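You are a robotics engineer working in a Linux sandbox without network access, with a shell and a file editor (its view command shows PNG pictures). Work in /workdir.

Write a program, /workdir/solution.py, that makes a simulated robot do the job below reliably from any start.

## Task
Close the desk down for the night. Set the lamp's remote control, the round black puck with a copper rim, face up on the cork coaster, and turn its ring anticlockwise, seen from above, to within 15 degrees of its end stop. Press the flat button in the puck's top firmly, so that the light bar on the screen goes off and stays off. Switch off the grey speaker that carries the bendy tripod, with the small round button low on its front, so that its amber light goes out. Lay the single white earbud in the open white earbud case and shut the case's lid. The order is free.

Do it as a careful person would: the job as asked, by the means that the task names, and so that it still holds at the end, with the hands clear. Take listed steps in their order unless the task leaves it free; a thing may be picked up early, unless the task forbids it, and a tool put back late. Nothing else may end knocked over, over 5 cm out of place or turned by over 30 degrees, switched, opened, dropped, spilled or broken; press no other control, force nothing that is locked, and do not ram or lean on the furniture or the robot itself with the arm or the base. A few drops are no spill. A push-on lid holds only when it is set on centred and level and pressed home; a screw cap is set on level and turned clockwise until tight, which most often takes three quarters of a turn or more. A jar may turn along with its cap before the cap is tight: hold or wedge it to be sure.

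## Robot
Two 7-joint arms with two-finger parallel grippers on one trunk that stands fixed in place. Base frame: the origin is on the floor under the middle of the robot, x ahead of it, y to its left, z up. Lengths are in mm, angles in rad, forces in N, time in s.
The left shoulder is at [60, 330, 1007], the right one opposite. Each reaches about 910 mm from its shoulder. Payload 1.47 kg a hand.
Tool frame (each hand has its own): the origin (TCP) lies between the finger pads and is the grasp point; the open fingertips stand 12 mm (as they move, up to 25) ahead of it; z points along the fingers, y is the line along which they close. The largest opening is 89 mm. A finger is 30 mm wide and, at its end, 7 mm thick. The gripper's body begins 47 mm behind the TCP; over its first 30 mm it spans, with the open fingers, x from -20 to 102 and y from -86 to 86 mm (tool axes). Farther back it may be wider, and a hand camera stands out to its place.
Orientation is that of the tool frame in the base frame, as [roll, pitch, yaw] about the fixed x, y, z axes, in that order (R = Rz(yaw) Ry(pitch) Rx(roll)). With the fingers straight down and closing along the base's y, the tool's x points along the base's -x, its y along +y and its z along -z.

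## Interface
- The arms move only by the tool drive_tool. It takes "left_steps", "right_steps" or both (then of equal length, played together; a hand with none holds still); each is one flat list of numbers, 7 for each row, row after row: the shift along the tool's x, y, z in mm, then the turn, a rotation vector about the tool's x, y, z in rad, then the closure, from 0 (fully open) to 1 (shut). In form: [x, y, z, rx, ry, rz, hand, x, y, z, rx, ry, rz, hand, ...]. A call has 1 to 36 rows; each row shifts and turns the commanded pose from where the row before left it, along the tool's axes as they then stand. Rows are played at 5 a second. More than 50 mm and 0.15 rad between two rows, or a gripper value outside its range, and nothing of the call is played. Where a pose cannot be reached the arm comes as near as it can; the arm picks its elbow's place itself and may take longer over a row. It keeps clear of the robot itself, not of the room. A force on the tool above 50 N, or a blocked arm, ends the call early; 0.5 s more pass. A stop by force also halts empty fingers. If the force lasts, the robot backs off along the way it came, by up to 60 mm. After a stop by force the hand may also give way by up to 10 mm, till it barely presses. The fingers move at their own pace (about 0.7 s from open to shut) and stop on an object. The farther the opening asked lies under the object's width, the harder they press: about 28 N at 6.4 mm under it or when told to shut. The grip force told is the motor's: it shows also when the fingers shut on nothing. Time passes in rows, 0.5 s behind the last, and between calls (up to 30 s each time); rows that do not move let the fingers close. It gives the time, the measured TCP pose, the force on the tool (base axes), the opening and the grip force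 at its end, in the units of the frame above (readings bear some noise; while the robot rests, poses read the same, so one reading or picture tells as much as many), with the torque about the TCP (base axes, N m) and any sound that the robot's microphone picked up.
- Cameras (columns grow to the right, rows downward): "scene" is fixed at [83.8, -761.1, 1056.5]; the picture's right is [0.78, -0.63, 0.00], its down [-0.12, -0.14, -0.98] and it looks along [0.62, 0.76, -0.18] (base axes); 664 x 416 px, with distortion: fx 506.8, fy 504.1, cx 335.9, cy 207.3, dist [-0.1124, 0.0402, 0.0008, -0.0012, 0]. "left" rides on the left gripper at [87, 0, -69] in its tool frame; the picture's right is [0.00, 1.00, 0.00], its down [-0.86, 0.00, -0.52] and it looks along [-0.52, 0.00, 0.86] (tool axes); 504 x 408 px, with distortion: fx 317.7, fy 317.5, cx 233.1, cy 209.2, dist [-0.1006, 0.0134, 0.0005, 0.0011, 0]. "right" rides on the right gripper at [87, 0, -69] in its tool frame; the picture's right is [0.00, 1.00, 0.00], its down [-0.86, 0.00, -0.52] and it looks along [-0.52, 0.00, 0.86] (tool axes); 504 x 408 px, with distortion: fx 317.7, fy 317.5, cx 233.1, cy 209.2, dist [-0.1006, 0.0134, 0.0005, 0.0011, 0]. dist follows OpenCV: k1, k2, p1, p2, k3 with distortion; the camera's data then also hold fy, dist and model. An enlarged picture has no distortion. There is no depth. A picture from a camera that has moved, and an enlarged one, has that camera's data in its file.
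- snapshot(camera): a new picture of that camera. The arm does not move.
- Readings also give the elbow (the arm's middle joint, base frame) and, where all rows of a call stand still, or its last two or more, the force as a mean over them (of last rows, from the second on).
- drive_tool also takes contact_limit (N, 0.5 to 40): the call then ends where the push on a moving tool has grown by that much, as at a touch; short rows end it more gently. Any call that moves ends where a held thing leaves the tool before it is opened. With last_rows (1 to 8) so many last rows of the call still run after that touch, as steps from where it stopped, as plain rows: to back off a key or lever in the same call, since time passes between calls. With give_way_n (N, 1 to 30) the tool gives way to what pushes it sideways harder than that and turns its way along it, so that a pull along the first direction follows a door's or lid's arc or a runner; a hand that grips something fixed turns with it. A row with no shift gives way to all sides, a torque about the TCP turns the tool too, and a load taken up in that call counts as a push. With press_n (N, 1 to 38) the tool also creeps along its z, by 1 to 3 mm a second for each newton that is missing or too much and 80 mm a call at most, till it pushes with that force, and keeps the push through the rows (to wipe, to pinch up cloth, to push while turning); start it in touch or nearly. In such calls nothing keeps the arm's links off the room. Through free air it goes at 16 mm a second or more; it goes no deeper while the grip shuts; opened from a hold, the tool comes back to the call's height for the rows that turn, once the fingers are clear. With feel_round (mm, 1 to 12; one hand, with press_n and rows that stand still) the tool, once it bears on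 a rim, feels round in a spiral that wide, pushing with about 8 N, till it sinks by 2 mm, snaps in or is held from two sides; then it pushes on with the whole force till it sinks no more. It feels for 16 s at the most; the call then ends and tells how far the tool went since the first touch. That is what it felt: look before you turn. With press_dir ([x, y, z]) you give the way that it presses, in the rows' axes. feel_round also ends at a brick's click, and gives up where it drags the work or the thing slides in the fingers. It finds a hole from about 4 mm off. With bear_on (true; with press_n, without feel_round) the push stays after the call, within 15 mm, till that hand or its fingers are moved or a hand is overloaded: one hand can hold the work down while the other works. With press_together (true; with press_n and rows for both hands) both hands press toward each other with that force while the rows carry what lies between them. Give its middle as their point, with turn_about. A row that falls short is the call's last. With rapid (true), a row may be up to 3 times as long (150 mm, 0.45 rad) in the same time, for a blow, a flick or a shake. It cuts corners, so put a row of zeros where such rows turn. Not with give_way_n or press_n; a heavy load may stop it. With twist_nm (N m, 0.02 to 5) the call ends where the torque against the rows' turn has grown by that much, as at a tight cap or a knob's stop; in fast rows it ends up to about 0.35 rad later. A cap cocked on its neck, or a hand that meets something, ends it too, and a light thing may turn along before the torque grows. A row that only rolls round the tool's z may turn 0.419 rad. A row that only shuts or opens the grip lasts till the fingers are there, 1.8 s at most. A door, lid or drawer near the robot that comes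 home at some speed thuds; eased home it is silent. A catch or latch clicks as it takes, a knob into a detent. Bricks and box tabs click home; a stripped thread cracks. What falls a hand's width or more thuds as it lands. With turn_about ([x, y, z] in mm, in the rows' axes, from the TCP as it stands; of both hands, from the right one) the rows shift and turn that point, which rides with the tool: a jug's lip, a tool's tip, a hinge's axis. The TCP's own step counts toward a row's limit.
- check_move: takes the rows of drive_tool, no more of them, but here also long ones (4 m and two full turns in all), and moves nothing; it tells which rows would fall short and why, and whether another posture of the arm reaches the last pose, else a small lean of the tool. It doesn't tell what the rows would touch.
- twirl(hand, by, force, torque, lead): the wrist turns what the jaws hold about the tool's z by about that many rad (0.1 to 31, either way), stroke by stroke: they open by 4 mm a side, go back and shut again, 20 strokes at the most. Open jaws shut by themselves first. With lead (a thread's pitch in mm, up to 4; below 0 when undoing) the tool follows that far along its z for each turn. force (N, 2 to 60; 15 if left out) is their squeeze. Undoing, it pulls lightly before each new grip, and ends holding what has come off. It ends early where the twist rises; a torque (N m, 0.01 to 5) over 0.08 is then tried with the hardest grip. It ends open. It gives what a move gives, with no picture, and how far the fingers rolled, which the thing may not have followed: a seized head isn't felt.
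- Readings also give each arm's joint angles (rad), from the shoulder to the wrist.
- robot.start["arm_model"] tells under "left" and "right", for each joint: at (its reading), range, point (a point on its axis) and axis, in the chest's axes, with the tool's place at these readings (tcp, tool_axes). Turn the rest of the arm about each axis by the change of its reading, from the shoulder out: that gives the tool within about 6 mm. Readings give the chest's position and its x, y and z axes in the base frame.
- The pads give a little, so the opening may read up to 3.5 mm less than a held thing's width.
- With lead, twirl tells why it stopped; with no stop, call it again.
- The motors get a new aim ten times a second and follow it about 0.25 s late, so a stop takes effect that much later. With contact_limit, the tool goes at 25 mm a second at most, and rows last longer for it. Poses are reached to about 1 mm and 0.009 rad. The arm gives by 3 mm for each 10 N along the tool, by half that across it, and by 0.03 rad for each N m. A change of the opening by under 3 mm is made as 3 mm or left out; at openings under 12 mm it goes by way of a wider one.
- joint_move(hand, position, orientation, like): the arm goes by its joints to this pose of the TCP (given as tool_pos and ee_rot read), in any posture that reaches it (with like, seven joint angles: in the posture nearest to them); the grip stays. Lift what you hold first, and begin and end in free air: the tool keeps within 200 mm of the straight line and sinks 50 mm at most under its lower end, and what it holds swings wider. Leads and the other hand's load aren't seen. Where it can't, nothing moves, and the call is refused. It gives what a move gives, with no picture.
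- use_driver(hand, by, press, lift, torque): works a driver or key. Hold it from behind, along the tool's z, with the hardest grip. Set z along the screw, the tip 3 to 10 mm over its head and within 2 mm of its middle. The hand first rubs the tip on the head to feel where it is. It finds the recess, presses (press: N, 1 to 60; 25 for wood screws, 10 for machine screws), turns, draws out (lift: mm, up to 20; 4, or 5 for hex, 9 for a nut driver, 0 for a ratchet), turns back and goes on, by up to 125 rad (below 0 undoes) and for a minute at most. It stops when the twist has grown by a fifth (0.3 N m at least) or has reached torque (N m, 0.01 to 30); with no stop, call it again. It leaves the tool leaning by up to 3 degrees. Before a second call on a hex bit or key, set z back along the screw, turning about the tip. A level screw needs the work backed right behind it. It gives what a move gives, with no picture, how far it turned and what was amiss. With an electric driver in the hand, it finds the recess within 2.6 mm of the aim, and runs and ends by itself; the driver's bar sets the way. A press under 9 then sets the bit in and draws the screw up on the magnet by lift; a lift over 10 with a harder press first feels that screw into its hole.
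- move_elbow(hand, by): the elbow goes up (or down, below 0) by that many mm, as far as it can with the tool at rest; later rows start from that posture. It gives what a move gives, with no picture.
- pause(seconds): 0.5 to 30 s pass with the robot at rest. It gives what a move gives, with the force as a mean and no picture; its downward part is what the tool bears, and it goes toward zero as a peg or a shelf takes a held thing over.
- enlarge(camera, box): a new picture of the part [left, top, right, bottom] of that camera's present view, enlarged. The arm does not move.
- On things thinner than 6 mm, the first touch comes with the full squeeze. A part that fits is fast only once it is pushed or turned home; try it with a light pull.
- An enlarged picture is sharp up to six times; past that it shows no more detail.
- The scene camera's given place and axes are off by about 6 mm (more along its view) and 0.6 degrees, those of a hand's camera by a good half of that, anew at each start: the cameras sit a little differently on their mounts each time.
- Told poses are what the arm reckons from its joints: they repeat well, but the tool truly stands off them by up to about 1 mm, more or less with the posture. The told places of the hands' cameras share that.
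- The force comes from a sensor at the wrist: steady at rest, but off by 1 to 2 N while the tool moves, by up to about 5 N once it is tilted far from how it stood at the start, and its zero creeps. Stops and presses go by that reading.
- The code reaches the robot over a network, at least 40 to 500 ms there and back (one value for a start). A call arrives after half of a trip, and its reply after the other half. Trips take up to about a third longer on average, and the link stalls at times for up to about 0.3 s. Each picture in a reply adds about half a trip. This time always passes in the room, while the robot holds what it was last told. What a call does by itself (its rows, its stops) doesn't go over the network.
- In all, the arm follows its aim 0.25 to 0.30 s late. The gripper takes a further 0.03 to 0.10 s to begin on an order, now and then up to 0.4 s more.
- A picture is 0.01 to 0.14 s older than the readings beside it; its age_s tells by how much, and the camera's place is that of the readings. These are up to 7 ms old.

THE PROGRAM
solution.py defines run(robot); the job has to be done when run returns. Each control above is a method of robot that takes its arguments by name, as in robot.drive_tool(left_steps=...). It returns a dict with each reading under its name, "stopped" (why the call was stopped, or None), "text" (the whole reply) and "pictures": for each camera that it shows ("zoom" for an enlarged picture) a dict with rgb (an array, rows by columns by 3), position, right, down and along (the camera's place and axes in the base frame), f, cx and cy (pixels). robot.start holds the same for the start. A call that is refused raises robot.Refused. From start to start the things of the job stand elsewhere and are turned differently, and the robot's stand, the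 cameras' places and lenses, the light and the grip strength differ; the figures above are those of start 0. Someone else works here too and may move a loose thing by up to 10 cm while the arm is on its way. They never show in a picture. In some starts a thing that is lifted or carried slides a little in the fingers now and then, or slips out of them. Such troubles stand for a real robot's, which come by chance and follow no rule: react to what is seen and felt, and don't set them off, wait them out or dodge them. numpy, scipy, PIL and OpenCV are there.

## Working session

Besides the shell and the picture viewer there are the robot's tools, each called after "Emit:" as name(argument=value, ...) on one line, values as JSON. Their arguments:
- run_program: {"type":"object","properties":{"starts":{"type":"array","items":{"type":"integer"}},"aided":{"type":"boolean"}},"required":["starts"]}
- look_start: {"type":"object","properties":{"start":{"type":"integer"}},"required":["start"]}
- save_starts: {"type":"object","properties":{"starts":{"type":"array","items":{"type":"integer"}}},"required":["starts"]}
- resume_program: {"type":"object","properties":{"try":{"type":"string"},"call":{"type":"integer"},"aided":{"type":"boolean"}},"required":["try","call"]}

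Start 0 reads:
t: 0.0
left_tool_pos: [514.6, 29.5, 1063.5]
left_ee_rot: [3.142, 0.0, -3.141]
left_contact_force: [0.0, 0.0, 0.0]
left_wrist_torque: [0.0, 0.0, 0.0]
left_width: 88.8
left_grasp_force: 0.1
left_joint angles: [0.248, 0.251, 0.398, 1.471, -0.098, 1.44, -2.492]
left_elbow: [170.9, 281.0, 1279.0]
right_tool_pos: [434.6, -394.8, 1070.1]
right_ee_rot: [3.141, 0.0, 3.141]
right_contact_force: [0.0, 0.0, 0.0]
right_wrist_torque: [0.0, 0.0, 0.0]
right_width: 88.8
right_grasp_force: 0.0
right_joint angles: [-1.07, -0.471, 0.709, 2.072, 0.302, 1.445, 2.684]
right_elbow: [42.9, -228.0, 1286.2]
chest position: [0.0, 0.3, 1006.9]
chest axes: [[1.0, 0.0, 0.0], [0.0, 1.0, 0.0], [0.0, 0.0, 1.0]]
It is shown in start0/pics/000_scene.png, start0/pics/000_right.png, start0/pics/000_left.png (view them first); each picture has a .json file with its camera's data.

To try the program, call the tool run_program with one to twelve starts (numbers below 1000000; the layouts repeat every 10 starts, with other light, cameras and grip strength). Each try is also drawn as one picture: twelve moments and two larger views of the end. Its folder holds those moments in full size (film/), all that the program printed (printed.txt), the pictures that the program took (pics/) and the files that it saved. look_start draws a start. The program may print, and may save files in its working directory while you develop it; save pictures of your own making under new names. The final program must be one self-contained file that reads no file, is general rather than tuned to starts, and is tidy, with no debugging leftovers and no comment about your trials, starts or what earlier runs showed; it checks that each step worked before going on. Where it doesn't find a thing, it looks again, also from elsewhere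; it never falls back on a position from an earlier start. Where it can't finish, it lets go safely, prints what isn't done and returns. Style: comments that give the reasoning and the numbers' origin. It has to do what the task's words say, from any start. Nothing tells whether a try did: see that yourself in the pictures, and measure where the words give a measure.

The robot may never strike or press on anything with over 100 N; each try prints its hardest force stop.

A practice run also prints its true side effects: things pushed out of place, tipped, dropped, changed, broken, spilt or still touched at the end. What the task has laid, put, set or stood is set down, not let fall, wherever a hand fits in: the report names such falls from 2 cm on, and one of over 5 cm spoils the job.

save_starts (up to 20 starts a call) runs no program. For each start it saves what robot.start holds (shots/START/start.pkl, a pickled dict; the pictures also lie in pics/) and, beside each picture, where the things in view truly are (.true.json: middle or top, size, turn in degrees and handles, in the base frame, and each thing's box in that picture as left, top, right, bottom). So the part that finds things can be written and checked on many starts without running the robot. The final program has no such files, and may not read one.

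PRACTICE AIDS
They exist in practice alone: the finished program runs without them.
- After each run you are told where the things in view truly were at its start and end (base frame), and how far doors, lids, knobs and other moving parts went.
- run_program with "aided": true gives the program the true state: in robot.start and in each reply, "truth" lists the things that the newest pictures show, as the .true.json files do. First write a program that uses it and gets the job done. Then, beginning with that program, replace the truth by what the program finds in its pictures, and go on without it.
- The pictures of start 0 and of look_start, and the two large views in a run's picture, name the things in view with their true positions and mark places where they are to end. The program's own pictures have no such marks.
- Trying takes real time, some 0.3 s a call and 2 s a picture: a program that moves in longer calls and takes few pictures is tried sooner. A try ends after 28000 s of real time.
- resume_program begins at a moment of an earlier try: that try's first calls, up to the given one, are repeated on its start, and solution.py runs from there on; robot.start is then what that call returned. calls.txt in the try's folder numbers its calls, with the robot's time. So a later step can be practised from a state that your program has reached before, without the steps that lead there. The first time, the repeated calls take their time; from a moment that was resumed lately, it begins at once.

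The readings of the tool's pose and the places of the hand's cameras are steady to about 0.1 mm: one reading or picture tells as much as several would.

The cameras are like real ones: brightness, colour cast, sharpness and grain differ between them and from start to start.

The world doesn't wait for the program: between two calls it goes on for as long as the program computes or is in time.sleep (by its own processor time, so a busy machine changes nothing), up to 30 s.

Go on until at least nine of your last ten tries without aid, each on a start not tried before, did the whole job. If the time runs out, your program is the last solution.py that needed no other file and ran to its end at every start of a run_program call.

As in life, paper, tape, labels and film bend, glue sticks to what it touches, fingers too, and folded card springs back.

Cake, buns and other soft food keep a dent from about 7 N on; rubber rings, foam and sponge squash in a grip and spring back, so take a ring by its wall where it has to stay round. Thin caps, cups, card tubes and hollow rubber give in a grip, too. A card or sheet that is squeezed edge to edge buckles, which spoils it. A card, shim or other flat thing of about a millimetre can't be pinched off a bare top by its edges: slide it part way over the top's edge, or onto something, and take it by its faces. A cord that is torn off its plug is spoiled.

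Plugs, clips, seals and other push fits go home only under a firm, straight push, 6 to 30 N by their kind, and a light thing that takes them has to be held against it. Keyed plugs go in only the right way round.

```bash
cd /workdir; ls -laR . | head -50; cat start0/pics/*.json; nproc; python3 -c "import cv2, scipy, numpy; print(cv2.__version__, scipy.__version__, numpy.__version__)"; pip list 2>/dev/null
```

```text
.:
total 16
drwxr-xr-x  4 agent agent 4096 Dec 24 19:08 .
drwxr-xr-x 22 root  root  4096 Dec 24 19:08 ..
drwxr-xr-x  2 agent agent 4096 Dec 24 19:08 pics
drwxr-xr-x  3 agent agent 4096 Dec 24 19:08 start0

./pics:
total 8
drwxr-xr-x 2 agent agent 4096 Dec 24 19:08 .
drwxr-xr-x 4 agent agent 4096 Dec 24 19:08 ..

./start0:
total 12
drwxr-xr-x 3 agent agent 4096 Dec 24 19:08 .
drwxr-xr-x 4 agent agent 4096 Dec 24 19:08 ..
drwxr-xr-x 2 agent agent 4096 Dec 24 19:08 pics

./start0/pics:
total 1036
drwxr-xr-x 2 agent agent   4096 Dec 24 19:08 .
drwxr-xr-x 3 agent agent   4096 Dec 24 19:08 ..
-rw-r--r-- 1 agent agent    271 Jan  1  1970 000_left.json
-rw-r--r-- 1 agent agent 321023 Jan  1  1970 000_left.png
-rw-r--r-- 1 agent agent    272 Jan  1  1970 000_right.json
-rw-r--r-- 1 agent agent 285884 Jan  1  1970 000_right.png
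-rw-r--r-- 1 agent agent    274 Jan  1  1970 000_scene.json
-rw-r--r-- 1 agent agent 430011 Jan  1  1970 000_scene.png
{"position": [427.4, 29.1, 1133.7], "right": [0.0009, 1.0, 0.0002], "down": [0.8564, -0.0008, 0.5163], "along": [0.5163, -0.0004, -0.8564], "f": 317.7, "cx": 233.1, "cy": 209.2, "fy": 317.5, "dist": [-0.1006, 0.0134, 0.0005, 0.0011, 0], "model": "radial", "age_s": 0.024}{"position": [348.2, -395.0, 1139.8], "right": [0.0001, 1.0, 0.0003], "down": [0.8565, -0.0003, 0.5161], "along": [0.5161, 0.0001, -0.8565], "f": 317.7, "cx": 233.1, "cy": 209.2, "fy": 317.5, "dist": [-0.1006, 0.0134, 0.0005, 0.0011, 0], "model": "radial", "age_s": 0.041}{"position": [83.8, -761.1, 1056.5], "right": [0.7782, -0.628, 0.0], "down": [-0.1157, -0.1434, -0.9829], "along": [0.6172, 0.7649, -0.1843], "f": 506.8, "cx": 335.9, "cy": 207.3, "fy": 504.1, "dist": [-0.1124, 0.0402, 0.0008, -0.0012, 0], "model": "radial", "age_s": 0.032}2
4.12.0 1.16.1 2.3.5
```

View /workdir/start0/pics/000_scene.png

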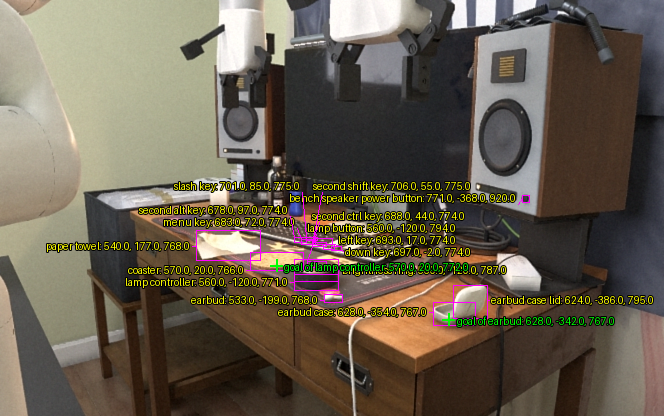

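View /workdir/start0/pics/000_right.png

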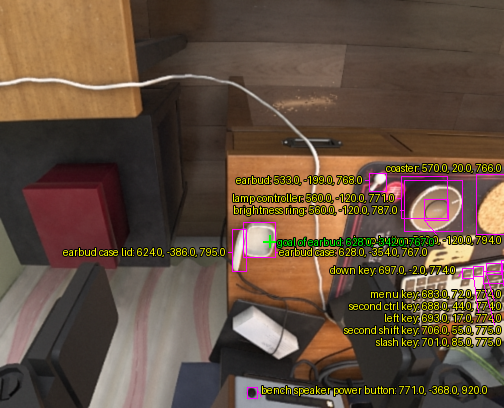

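View /workdir/start0/pics/000_left.png

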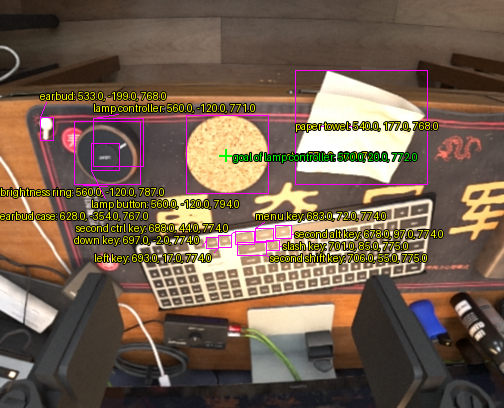

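Emit:
save_starts(starts=[0,1,2,3,4,5,6,7,8,9,10,11,12,13,14,15,16,17,18,19])

```text
shots/0: start.pkl, pics/000_scene.true.json, pics/000_right.true.json, pics/000_left.true.json
shots/1: start.pkl, pics/000_scene.true.json, pics/000_right.true.json, pics/000_left.true.json
shots/2: start.pkl, pics/000_scene.true.json, pics/000_right.true.json, pics/000_left.true.json
shots/3: start.pkl, pics/000_scene.true.json, pics/000_right.true.json, pics/000_left.true.json
shots/4: start.pkl, pics/000_scene.true.json, pics/000_right.true.json, pics/000_left.true.json
shots/5: start.pkl, pics/000_scene.true.json, pics/000_right.true.json, pics/000_left.true.json
shots/6: start.pkl, pics/000_scene.true.json, pics/000_right.true.json, pics/000_left.true.json
shots/7: start.pkl, pics/000_scene.true.json, pics/000_right.true.json, pics/000_left.true.json
shots/8: start.pkl, pics/000_scene.true.json, pics/000_right.true.json, pics/000_left.true.json
shots/9: start.pkl, pics/000_scene.true.json, pics/000_right.true.json, pics/000_left.true.json
shots/10: start.pkl, pics/000_scene.true.json, pics/000_right.true.json, pics/000_left.true.json
shots/11: start.pkl, pics/000_scene.true.json, pics/000_right.true.json, pics/000_left.true.json
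shots/12: start.pkl, pics/000_scene.true.json, pics/000_right.true.json, pics/000_left.true.json
shots/13: start.pkl, pics/000_scene.true.json, pics/000_right.true.json, pics/000_left.true.json
shots/14: start.pkl, pics/000_scene.true.json, pics/000_right.true.json, pics/000_left.true.json
shots/15: start.pkl, pics/000_scene.true.json, pics/000_right.true.json, pics/000_left.true.json
shots/16: start.pkl, pics/000_scene.true.json, pics/000_right.true.json, pics/000_left.true.json
shots/17: start.pkl, pics/000_scene.true.json, pics/000_right.true.json, pics/000_left.true.json
shots/18: start.pkl, pics/000_scene.true.json, pics/000_right.true.json, pics/000_left.true.json
shots/19: start.pkl, pics/000_scene.true.json, pics/000_right.true.json, pics/000_left.true.json
```

```bash
cd /workdir; ls -R shots/0; for c in scene right left; do python3 -c "
import json
d=json.load(open('shots/0/pics/000_$c.true.json'))
print('$c')
for x in (d if isinstance(d,list) else d.items()): print(x)
"; done; python3 -c "
import pickle
d=pickle.load(open('shots/0/start.pkl','rb'))
for k,v in d.items():
    if k=='pictures':
        for c,p in v.items(): print(c,{a:(b if a!='rgb' else b.shape) for a,b in p.items()})
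    else: print(k,repr(v))
"
```

```text
shots/0:
pics
start.pkl

shots/0/pics:
000_left.json
000_left.png
000_left.true.json
000_right.json
000_right.png
000_right.true.json
000_scene.json
000_scene.png
000_scene.true.json
scene
('time_s', 0.0)
('things', [{'name': 'lamp controller', 'centre': [560.0, -120.0, 771.0], 'size': [73.0, 73.0, 16.0], 'yaw': -90.0, 'tilt': 0, 'foot_top_z': [763.0, 779.0], 'box': [294, 274, 338, 290]}, {'name': 'coaster', 'centre': [570.0, 20.0, 766.0], 'size': [100.0, 100.0, 6.0], 'yaw': -90.0, 'tilt': 0, 'foot_top_z': [763.0, 769.0], 'box': [250, 252, 303, 270]}, {'name': 'brightness ring', 'centre': [560.0, -120.0, 787.0], 'handles': [[560.0, -120.0, 788.0]], 'moves': 'turns', 'axis': [0.0, 0.0, -1.0], 'pivot': [560.0, -120.0, 787.0], 'now': 150.0, 'shut_open': [0.0, 180.0], 'box': [294, 259, 338, 281]}, {'name': 'lamp button', 'centre': [560.0, -120.0, 794.0], 'handles': [[560.0, -120.0, 796.0]], 'moves': 'slides', 'axis': [0.0, 0.0, -1.0], 'now': -0.0, 'shut_open': [0.0, 2.0], 'box': [307, 261, 326, 267]}, {'name': 'bench speaker power button', 'centre': [771.0, -368.0, 920.0], 'handles': [[768.0, -367.0, 920.0]], 'moves': 'slides', 'axis': [0.96, -0.29, -0.01], 'now': -0.0, 'shut_open': [0.0, 2.0], 'box': [522, 195, 529, 202]}, {'name': 'earbud', 'centre': [533.0, -199.0, 768.0], 'size': [14.0, 29.0, 11.0], 'yaw': 68.0, 'tilt': 0, 'foot_top_z': [763.0, 774.0], 'box': [324, 294, 342, 302]}, {'name': 'earbud case', 'centre': [628.0, -354.0, 767.0], 'size': [55.0, 43.0, 14.0], 'yaw': 173.0, 'tilt': 0, 'foot_top_z': [760.0, 773.0], 'box': [433, 302, 475, 325]}, {'name': 'earbud case lid', 'centre': [624.0, -386.0, 795.0], 'handles': [[624.0, -387.0, 816.0]], 'moves': 'turns', 'axis': [0.99, -0.12, 0.0], 'pivot': [625.0, -376.0, 774.0], 'now':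 100.0, 'shut_open': [0.0, 105.0], 'box': [453, 285, 487, 318]}, {'name': 'paper towel', 'centre': [540.0, 177.0, 768.0], 'corners': [[600.0, 225.0, 773.0], [509.0, 246.0, 775.0], [470.0, 132.0, 760.0], [588.0, 108.0, 768.0]], 'top_z': 786.0, 'own_corners': [[470.0, 132.0, 760.0], [490.0, 118.0, 784.0], [588.0, 108.0, 768.0], [569.0, 105.0, 763.0]], 'lies_open': 0.53, 'box': [196, 230, 260, 260]}, {'name': 'menu key', 'centre': [683.0, 72.0, 774.0], 'handles': [[683.0, 72.0, 775.0]], 'moves': 'slides', 'axis': [0.05, 0.01, -1.0], 'now': -0.0, 'shut_open': [0.0, 1.0], 'box': [301, 239, 315, 244]}, {'name': 'second ctrl key', 'centre': [688.0, 44.0, 774.0], 'handles': [[688.0, 44.0, 775.0]], 'moves': 'slides', 'axis': [0.05, 0.01, -1.0], 'now': -0.0, 'shut_open': [0.0, 1.0], 'box': [312, 242, 326, 246]}, {'name': 'second alt key', 'centre': [678.0, 97.0, 774.0], 'handles': [[678.0, 97.0, 775.0]], 'moves': 'slides', 'axis': [0.05, 0.01, -1.0], 'now': -0.0, 'shut_open': [0.0, 1.0], 'box': [294, 237, 306, 242]}, {'name': 'left key', 'centre': [693.0, 17.0, 774.0], 'handles': [[693.0, 17.0, 775.0]], 'moves': 'slides', 'axis': [0.05, 0.01, -1.0], 'now': -0.0, 'shut_open': [0.0, 1.0], 'box': [323, 244, 334, 249]}, {'name': 'down key', 'centre': [697.0, -2.0, 774.0], 'handles': [[697.0, -2.0, 775.0]], 'moves': 'slides', 'axis': [0.05, 0.01, -1.0], 'now': -0.0, 'shut_open': [0.0, 1.0], 'box': [331, 246, 341, 250]}, {'name': 'second shift key', 'centre': [706.0, 55.0, 775.0], 'handles': [[706.0, 55.0, 776.0]], 'moves': 'slides', 'axis': [0.05, 0.01, -1.0], 'now': -0.0, 'shut_open': [0.0, 1.0], 'box': [313, 238, 332, 244]}, {'name': 'slash key', 'centre': [701.0, 85.0, 775.0], 'handles': [[700.0, 85.0, 776.0]], 'moves': 'slides', 'axis': [0.05, 0.01, -1.0], 'now': -0.0, 'shut_open':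 [0.0, 1.0], 'box': [306, 237, 317, 240]}])
right
('time_s', 0.0)
('things', [{'name': 'lamp controller', 'centre': [560.0, -120.0, 771.0], 'size': [73.0, 73.0, 16.0], 'yaw': -90.0, 'tilt': 0, 'foot_top_z': [763.0, 779.0], 'box': [401, 176, 447, 218]}, {'name': 'coaster', 'centre': [570.0, 20.0, 766.0], 'size': [100.0, 100.0, 6.0], 'yaw': -90.0, 'tilt': 0, 'foot_top_z': [763.0, 769.0], 'box': [476, 174, 519, 234]}, {'name': 'brightness ring', 'centre': [560.0, -120.0, 787.0], 'handles': [[560.0, -120.0, 788.0]], 'moves': 'turns', 'axis': [0.0, 0.0, -1.0], 'pivot': [560.0, -120.0, 787.0], 'now': 150.0, 'shut_open': [0.0, 180.0], 'box': [404, 180, 462, 231]}, {'name': 'lamp button', 'centre': [560.0, -120.0, 794.0], 'handles': [[560.0, -120.0, 796.0]], 'moves': 'slides', 'axis': [0.0, 0.0, -1.0], 'now': -0.0, 'shut_open': [0.0, 2.0], 'box': [424, 199, 448, 220]}, {'name': 'bench speaker power button', 'centre': [771.0, -368.0, 920.0], 'handles': [[768.0, -367.0, 920.0]], 'moves': 'slides', 'axis': [0.96, -0.29, -0.01], 'now': -0.0, 'shut_open': [0.0, 2.0], 'box': [247, 387, 257, 398]}, {'name': 'earbud', 'centre': [533.0, -199.0, 768.0], 'size': [14.0, 29.0, 11.0], 'yaw': 68.0, 'tilt': 0, 'foot_top_z': [763.0, 774.0], 'box': [369, 173, 386, 191]}, {'name': 'earbud case', 'centre': [628.0, -354.0, 767.0], 'size': [55.0, 43.0, 14.0], 'yaw': 173.0, 'tilt': 0, 'foot_top_z': [760.0, 773.0], 'box': [243, 222, 275, 257]}, {'name': 'earbud case lid', 'centre': [624.0, -386.0, 795.0], 'handles': [[624.0, -387.0, 816.0]], 'moves': 'turns', 'axis': [0.99, -0.12, 0.0], 'pivot': [625.0, -376.0, 774.0], 'now': 100.0, 'shut_open': [0.0, 105.0], 'box': [232, 229, 246, 271]}, {'name': 'paper towel', 'centre': [540.0, 177.0, 768.0], 'corners': [[600.0, 225.0, 773.0], [509.0, 246.0, 775.0],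 [470.0, 132.0, 760.0], [588.0, 108.0, 768.0]], 'top_z': 786.0, 'own_corners': [[470.0, 132.0, 760.0], [490.0, 118.0, 784.0], [588.0, 108.0, 768.0], [569.0, 105.0, 763.0]], 'lies_open': 0.53}, {'name': 'menu key', 'centre': [683.0, 72.0, 774.0], 'handles': [[683.0, 72.0, 775.0]], 'moves': 'slides', 'axis': [0.05, 0.01, -1.0], 'now': -0.0, 'shut_open': [0.0, 1.0], 'box': [501, 260, 518, 271]}, {'name': 'second ctrl key', 'centre': [688.0, 44.0, 774.0], 'handles': [[688.0, 44.0, 775.0]], 'moves': 'slides', 'axis': [0.05, 0.01, -1.0], 'now': -0.0, 'shut_open': [0.0, 1.0], 'box': [486, 263, 502, 274]}, {'name': 'second alt key', 'centre': [678.0, 97.0, 774.0], 'handles': [[678.0, 97.0, 775.0]], 'moves': 'slides', 'axis': [0.05, 0.01, -1.0], 'now': -0.0, 'shut_open': [0.0, 1.0]}, {'name': 'left key', 'centre': [693.0, 17.0, 774.0], 'handles': [[693.0, 17.0, 775.0]], 'moves': 'slides', 'axis': [0.05, 0.01, -1.0], 'now': -0.0, 'shut_open': [0.0, 1.0], 'box': [473, 266, 483, 276]}, {'name': 'down key', 'centre': [697.0, -2.0, 774.0], 'handles': [[697.0, -2.0, 775.0]], 'moves': 'slides', 'axis': [0.05, 0.01, -1.0], 'now': -0.0, 'shut_open': [0.0, 1.0], 'box': [462, 268, 473, 278]}, {'name': 'second shift key', 'centre': [706.0, 55.0, 775.0], 'handles': [[706.0, 55.0, 776.0]], 'moves': 'slides', 'axis': [0.05, 0.01, -1.0], 'now': -0.0, 'shut_open': [0.0, 1.0], 'box': [483, 271, 506, 283]}, {'name': 'slash key', 'centre': [701.0, 85.0, 775.0], 'handles': [[700.0, 85.0, 776.0]], 'moves': 'slides', 'axis': [0.05, 0.01, -1.0], 'now': -0.0, 'shut_open': [0.0, 1.0], 'box': [506, 269, 517, 278]}])
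left
('time_s', 0.0)
('things', [{'name': 'lamp controller', 'centre': [560.0, -120.0, 771.0], 'size': [73.0, 73.0, 16.0], 'yaw': -90.0, 'tilt': 0, 'foot_top_z': [763.0, 779.0], 'box': [93, 118, 143, 166]}, {'name': 'coaster', 'centre': [570.0, 20.0, 766.0], 'size': [100.0, 100.0, 6.0], 'yaw': -90.0, 'tilt': 0, 'foot_top_z': [763.0, 769.0], 'box': [186, 115, 268, 193]}, {'name': 'brightness ring', 'centre': [560.0, -120.0, 787.0], 'handles': [[560.0, -120.0, 788.0]], 'moves': 'turns', 'axis': [0.0, 0.0, -1.0], 'pivot': [560.0, -120.0, 787.0], 'now': 150.0, 'shut_open': [0.0, 180.0], 'box': [74, 121, 140, 184]}, {'name': 'lamp button', 'centre': [560.0, -120.0, 794.0], 'handles': [[560.0, -120.0, 796.0]], 'moves': 'slides', 'axis': [0.0, 0.0, -1.0], 'now': -0.0, 'shut_open': [0.0, 2.0], 'box': [91, 143, 119, 170]}, {'name': 'bench speaker power button', 'centre': [771.0, -368.0, 920.0], 'handles': [[768.0, -367.0, 920.0]], 'moves': 'slides', 'axis': [0.96, -0.29, -0.01], 'now': -0.0, 'shut_open': [0.0, 2.0]}, {'name': 'earbud', 'centre': [533.0, -199.0, 768.0], 'size': [14.0, 29.0, 11.0], 'yaw': 68.0, 'tilt': 0, 'foot_top_z': [763.0, 774.0], 'box': [40, 117, 53, 140]}, {'name': 'earbud case', 'centre': [628.0, -354.0, 767.0], 'size': [55.0, 43.0, 14.0], 'yaw': 173.0, 'tilt': 0, 'foot_top_z': [760.0, 773.0], 'box': [-51, 177, -17, 217]}, {'name': 'earbud case lid', 'centre': [624.0, -386.0, 795.0], 'handles': [[624.0, -387.0, 816.0]], 'moves': 'turns', 'axis': [0.99, -0.12, 0.0], 'pivot': [625.0, -376.0, 774.0], 'now': 100.0, 'shut_open': [0.0, 105.0]}, {'name': 'paper towel', 'centre': [540.0, 177.0, 768.0], 'corners': [[600.0, 225.0, 773.0], [509.0, 246.0, 775.0], [470.0, 132.0, 760.0], [588.0, 108.0, 768.0]], 'top_z': 786.0, 'own_corners': [[470.0, 132.0, 760.0], [490.0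, 118.0, 784.0], [588.0, 108.0, 768.0], [569.0, 105.0, 763.0]], 'lies_open': 0.53, 'box': [295, 70, 427, 184]}, {'name': 'menu key', 'centre': [683.0, 72.0, 774.0], 'handles': [[683.0, 72.0, 775.0]], 'moves': 'slides', 'axis': [0.05, 0.01, -1.0], 'now': -0.0, 'shut_open': [0.0, 1.0], 'box': [255, 228, 273, 241]}, {'name': 'second ctrl key', 'centre': [688.0, 44.0, 774.0], 'handles': [[688.0, 44.0, 775.0]], 'moves': 'slides', 'axis': [0.05, 0.01, -1.0], 'now': -0.0, 'shut_open': [0.0, 1.0], 'box': [235, 231, 254, 244]}, {'name': 'second alt key', 'centre': [678.0, 97.0, 774.0], 'handles': [[678.0, 97.0, 775.0]], 'moves': 'slides', 'axis': [0.05, 0.01, -1.0], 'now': -0.0, 'shut_open': [0.0, 1.0], 'box': [275, 225, 291, 238]}, {'name': 'left key', 'centre': [693.0, 17.0, 774.0], 'handles': [[693.0, 17.0, 775.0]], 'moves': 'slides', 'axis': [0.05, 0.01, -1.0], 'now': -0.0, 'shut_open': [0.0, 1.0], 'box': [218, 235, 231, 247]}, {'name': 'down key', 'centre': [697.0, -2.0, 774.0], 'handles': [[697.0, -2.0, 775.0]], 'moves': 'slides', 'axis': [0.05, 0.01, -1.0], 'now': -0.0, 'shut_open': [0.0, 1.0], 'box': [206, 237, 218, 248]}, {'name': 'second shift key', 'centre': [706.0, 55.0, 775.0], 'handles': [[706.0, 55.0, 776.0]], 'moves': 'slides', 'axis': [0.05, 0.01, -1.0], 'now': -0.0, 'shut_open': [0.0, 1.0], 'box': [237, 242, 266, 255]}, {'name': 'slash key', 'centre': [701.0, 85.0, 775.0], 'handles': [[700.0, 85.0, 776.0]], 'moves': 'slides', 'axis': [0.05, 0.01, -1.0], 'now': -0.0, 'shut_open': [0.0, 1.0], 'box': [266, 240, 279, 250]}])
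stopped None
text 't: 0.0\nleft_tool_pos: [514.6, 29.5, 1063.5]\nleft_ee_rot: [3.142, 0.0, -3.141]\nleft_contact_force: [0.0, 0.0, 0.0]\nleft_wrist_torque: [0.0, 0.0, 0.0]\nleft_width: 88.8\nleft_grasp_force: 0.1\nleft_joint angles: [0.248, 0.251, 0.398, 1.471, -0.098, 1.44, -2.492]\nleft_elbow: [170.9, 281.0, 1279.0]\nright_tool_pos: [434.6, -394.8, 1070.1]\nright_ee_rot: [3.141, 0.0, 3.141]\nright_contact_force: [0.0, 0.0, 0.0]\nright_wrist_torque: [0.0, 0.0, 0.0]\nright_width: 88.8\nright_grasp_force: 0.0\nright_joint angles: [-1.07, -0.471, 0.709, 2.072, 0.302, 1.445, 2.684]\nright_elbow: [42.9, -228.0, 1286.2]\nchest position: [0.0, 0.3, 1006.9]\nchest axes: [[1.0, 0.0, 0.0], [0.0, 1.0, 0.0], [0.0, 0.0, 1.0]]'
t 0.0
left_tool_pos [514.6, 29.5, 1063.5]
left_ee_rot [3.142, 0.0, -3.141]
left_contact_force [0.0, 0.0, 0.0]
left_wrist_torque [0.0, 0.0, 0.0]
left_width 88.8
left_grasp_force 0.1
left_joint angles [0.248, 0.251, 0.398, 1.471, -0.098, 1.44, -2.492]
left_elbow [170.9, 281.0, 1279.0]
right_tool_pos [434.6, -394.8, 1070.1]
right_ee_rot [3.141, 0.0, 3.141]
right_contact_force [0.0, 0.0, 0.0]
right_wrist_torque [0.0, 0.0, 0.0]
right_width 88.8
right_grasp_force 0.0
right_joint angles [-1.07, -0.471, 0.709, 2.072, 0.302, 1.445, 2.684]
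right_elbow [42.9, -228.0, 1286.2]
chest position [0.0, 0.3, 1006.9]
chest axes [[1.0, 0.0, 0.0], [0.0, 1.0, 0.0], [0.0, 0.0, 1.0]]
scene {'position': array([  83.8, -761.1, 1056.5]), 'right': array([ 0.7782, -0.628 ,  0.    ]), 'down': array([-0.1157, -0.1434, -0.9829]), 'along': array([ 0.6172,  0.7649, -0.1843]), 'f': 506.8, 'cx': 335.9, 'cy': 207.3, 'fy': 504.1, 'dist': array([-0.1124,  0.0402,  0.0008, -0.0012,  0.    ]), 'model': 'radial', 'age_s': 0.032, 'rgb': (416, 664, 3)}
right {'position': array([ 348.2, -395. , 1139.8]), 'right': array([1.e-04, 1.e+00, 3.e-04]), 'down': array([ 8.565e-01, -3.000e-04,  5.161e-01]), 'along': array([ 5.161e-01,  1.000e-04, -8.565e-01]), 'f': 317.7, 'cx': 233.1, 'cy': 209.2, 'fy': 317.5, 'dist': array([-0.1006,  0.0134,  0.0005,  0.0011,  0.    ]), 'model': 'radial', 'age_s': 0.041, 'rgb': (408, 504, 3)}
left {'position': array([ 427.4,   29.1, 1133.7]), 'right': array([9.e-04, 1.e+00, 2.e-04]), 'down': array([ 8.564e-01, -8.000e-04,  5.163e-01]), 'along': array([ 5.163e-01, -4.000e-04, -8.564e-01]), 'f': 317.7, 'cx': 233.1, 'cy': 209.2, 'fy': 317.5, 'dist': array([-0.1006,  0.0134,  0.0005,  0.0011,  0.    ]), 'model': 'radial', 'age_s': 0.024, 'rgb': (408, 504, 3)}
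arm_model {'left': {'at': [0.24853, 0.25133, 0.39881, 1.47096, -0.09739, 1.43937, -2.49303], 'range': [[-3.05433, 3.05433], [-2.02458, 2.05949], [-3.05433, 3.05433], [-0.05236, 3.15905], [-3.05433, 3.05433], [-1.65806, 3.10669], [-3.05433, 3.05433]], 'point': [[60.0, 330.0, 0.0], [60.0, 330.0, 0.0], [130.6, 312.1, 283.8], [171.0, 280.8, 271.8], [454.2, 75.5, 303.2], [454.2, 75.5, 303.2], [514.7, 29.6, 206.2]], 'axis': [[0.0, 0.0, -1.0], [0.2461, 0.9693, 0.0], [-0.241, 0.0612, -0.9686], [0.5913, 0.8007, -0.0965], [-0.7898, 0.5991, 0.1314], [0.6043, 0.7967, -0.0002], [0.0004, -0.0001, 1.0]], 'slides': [False, False, False, False, False, False, False], 'tcp': [514.6, 29.6, 56.4], 'tool_axes': [[-1.0, 0.0003, 0.0004], [0.0003, 1.0, 0.0001], [-0.0004, 0.0001, -1.0]]}, 'right': {'at': [-1.06989, -0.47089, 0.70825, 2.07101, 0.30229, 1.44566, 2.68449], 'range': [[-3.05433, 3.05433], [-2.02458, 2.05949], [-3.05433, 3.05433], [-0.05236, 3.15905], [-3.05433, 3.05433], [-1.65806, 3.10669], [-3.05433, 3.05433]], 'point': [[60.0, -330.0, 0.0], [60.0, -330.0, 0.0], [-3.8, -213.4, 261.1], [43.2, -228.2, 279.2], [366.6, -361.5, 309.8], [366.6, -361.5, 309.8], [434.8, -395.0, 212.8]], 'axis': [[0.0, 0.0, 1.0], [0.8772, 0.4802, 0.0], [-0.2179, 0.398, 0.8911], [0.3878, 0.8732, -0.2952], [0.8904, -0.4377, -0.125], [0.4412, 0.8974, 0.0002], [-0.0001, 0.0002, -1.0]], 'slides': [False, False, False, False, False, False, False], 'tcp': [434.8, -394.9, 63.0], 'tool_axes': [[-1.0, -0.0003, 0.0001], [-0.0003, 1.0, 0.0002], [-0.0001, 0.0002, -1.0]]}}
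```

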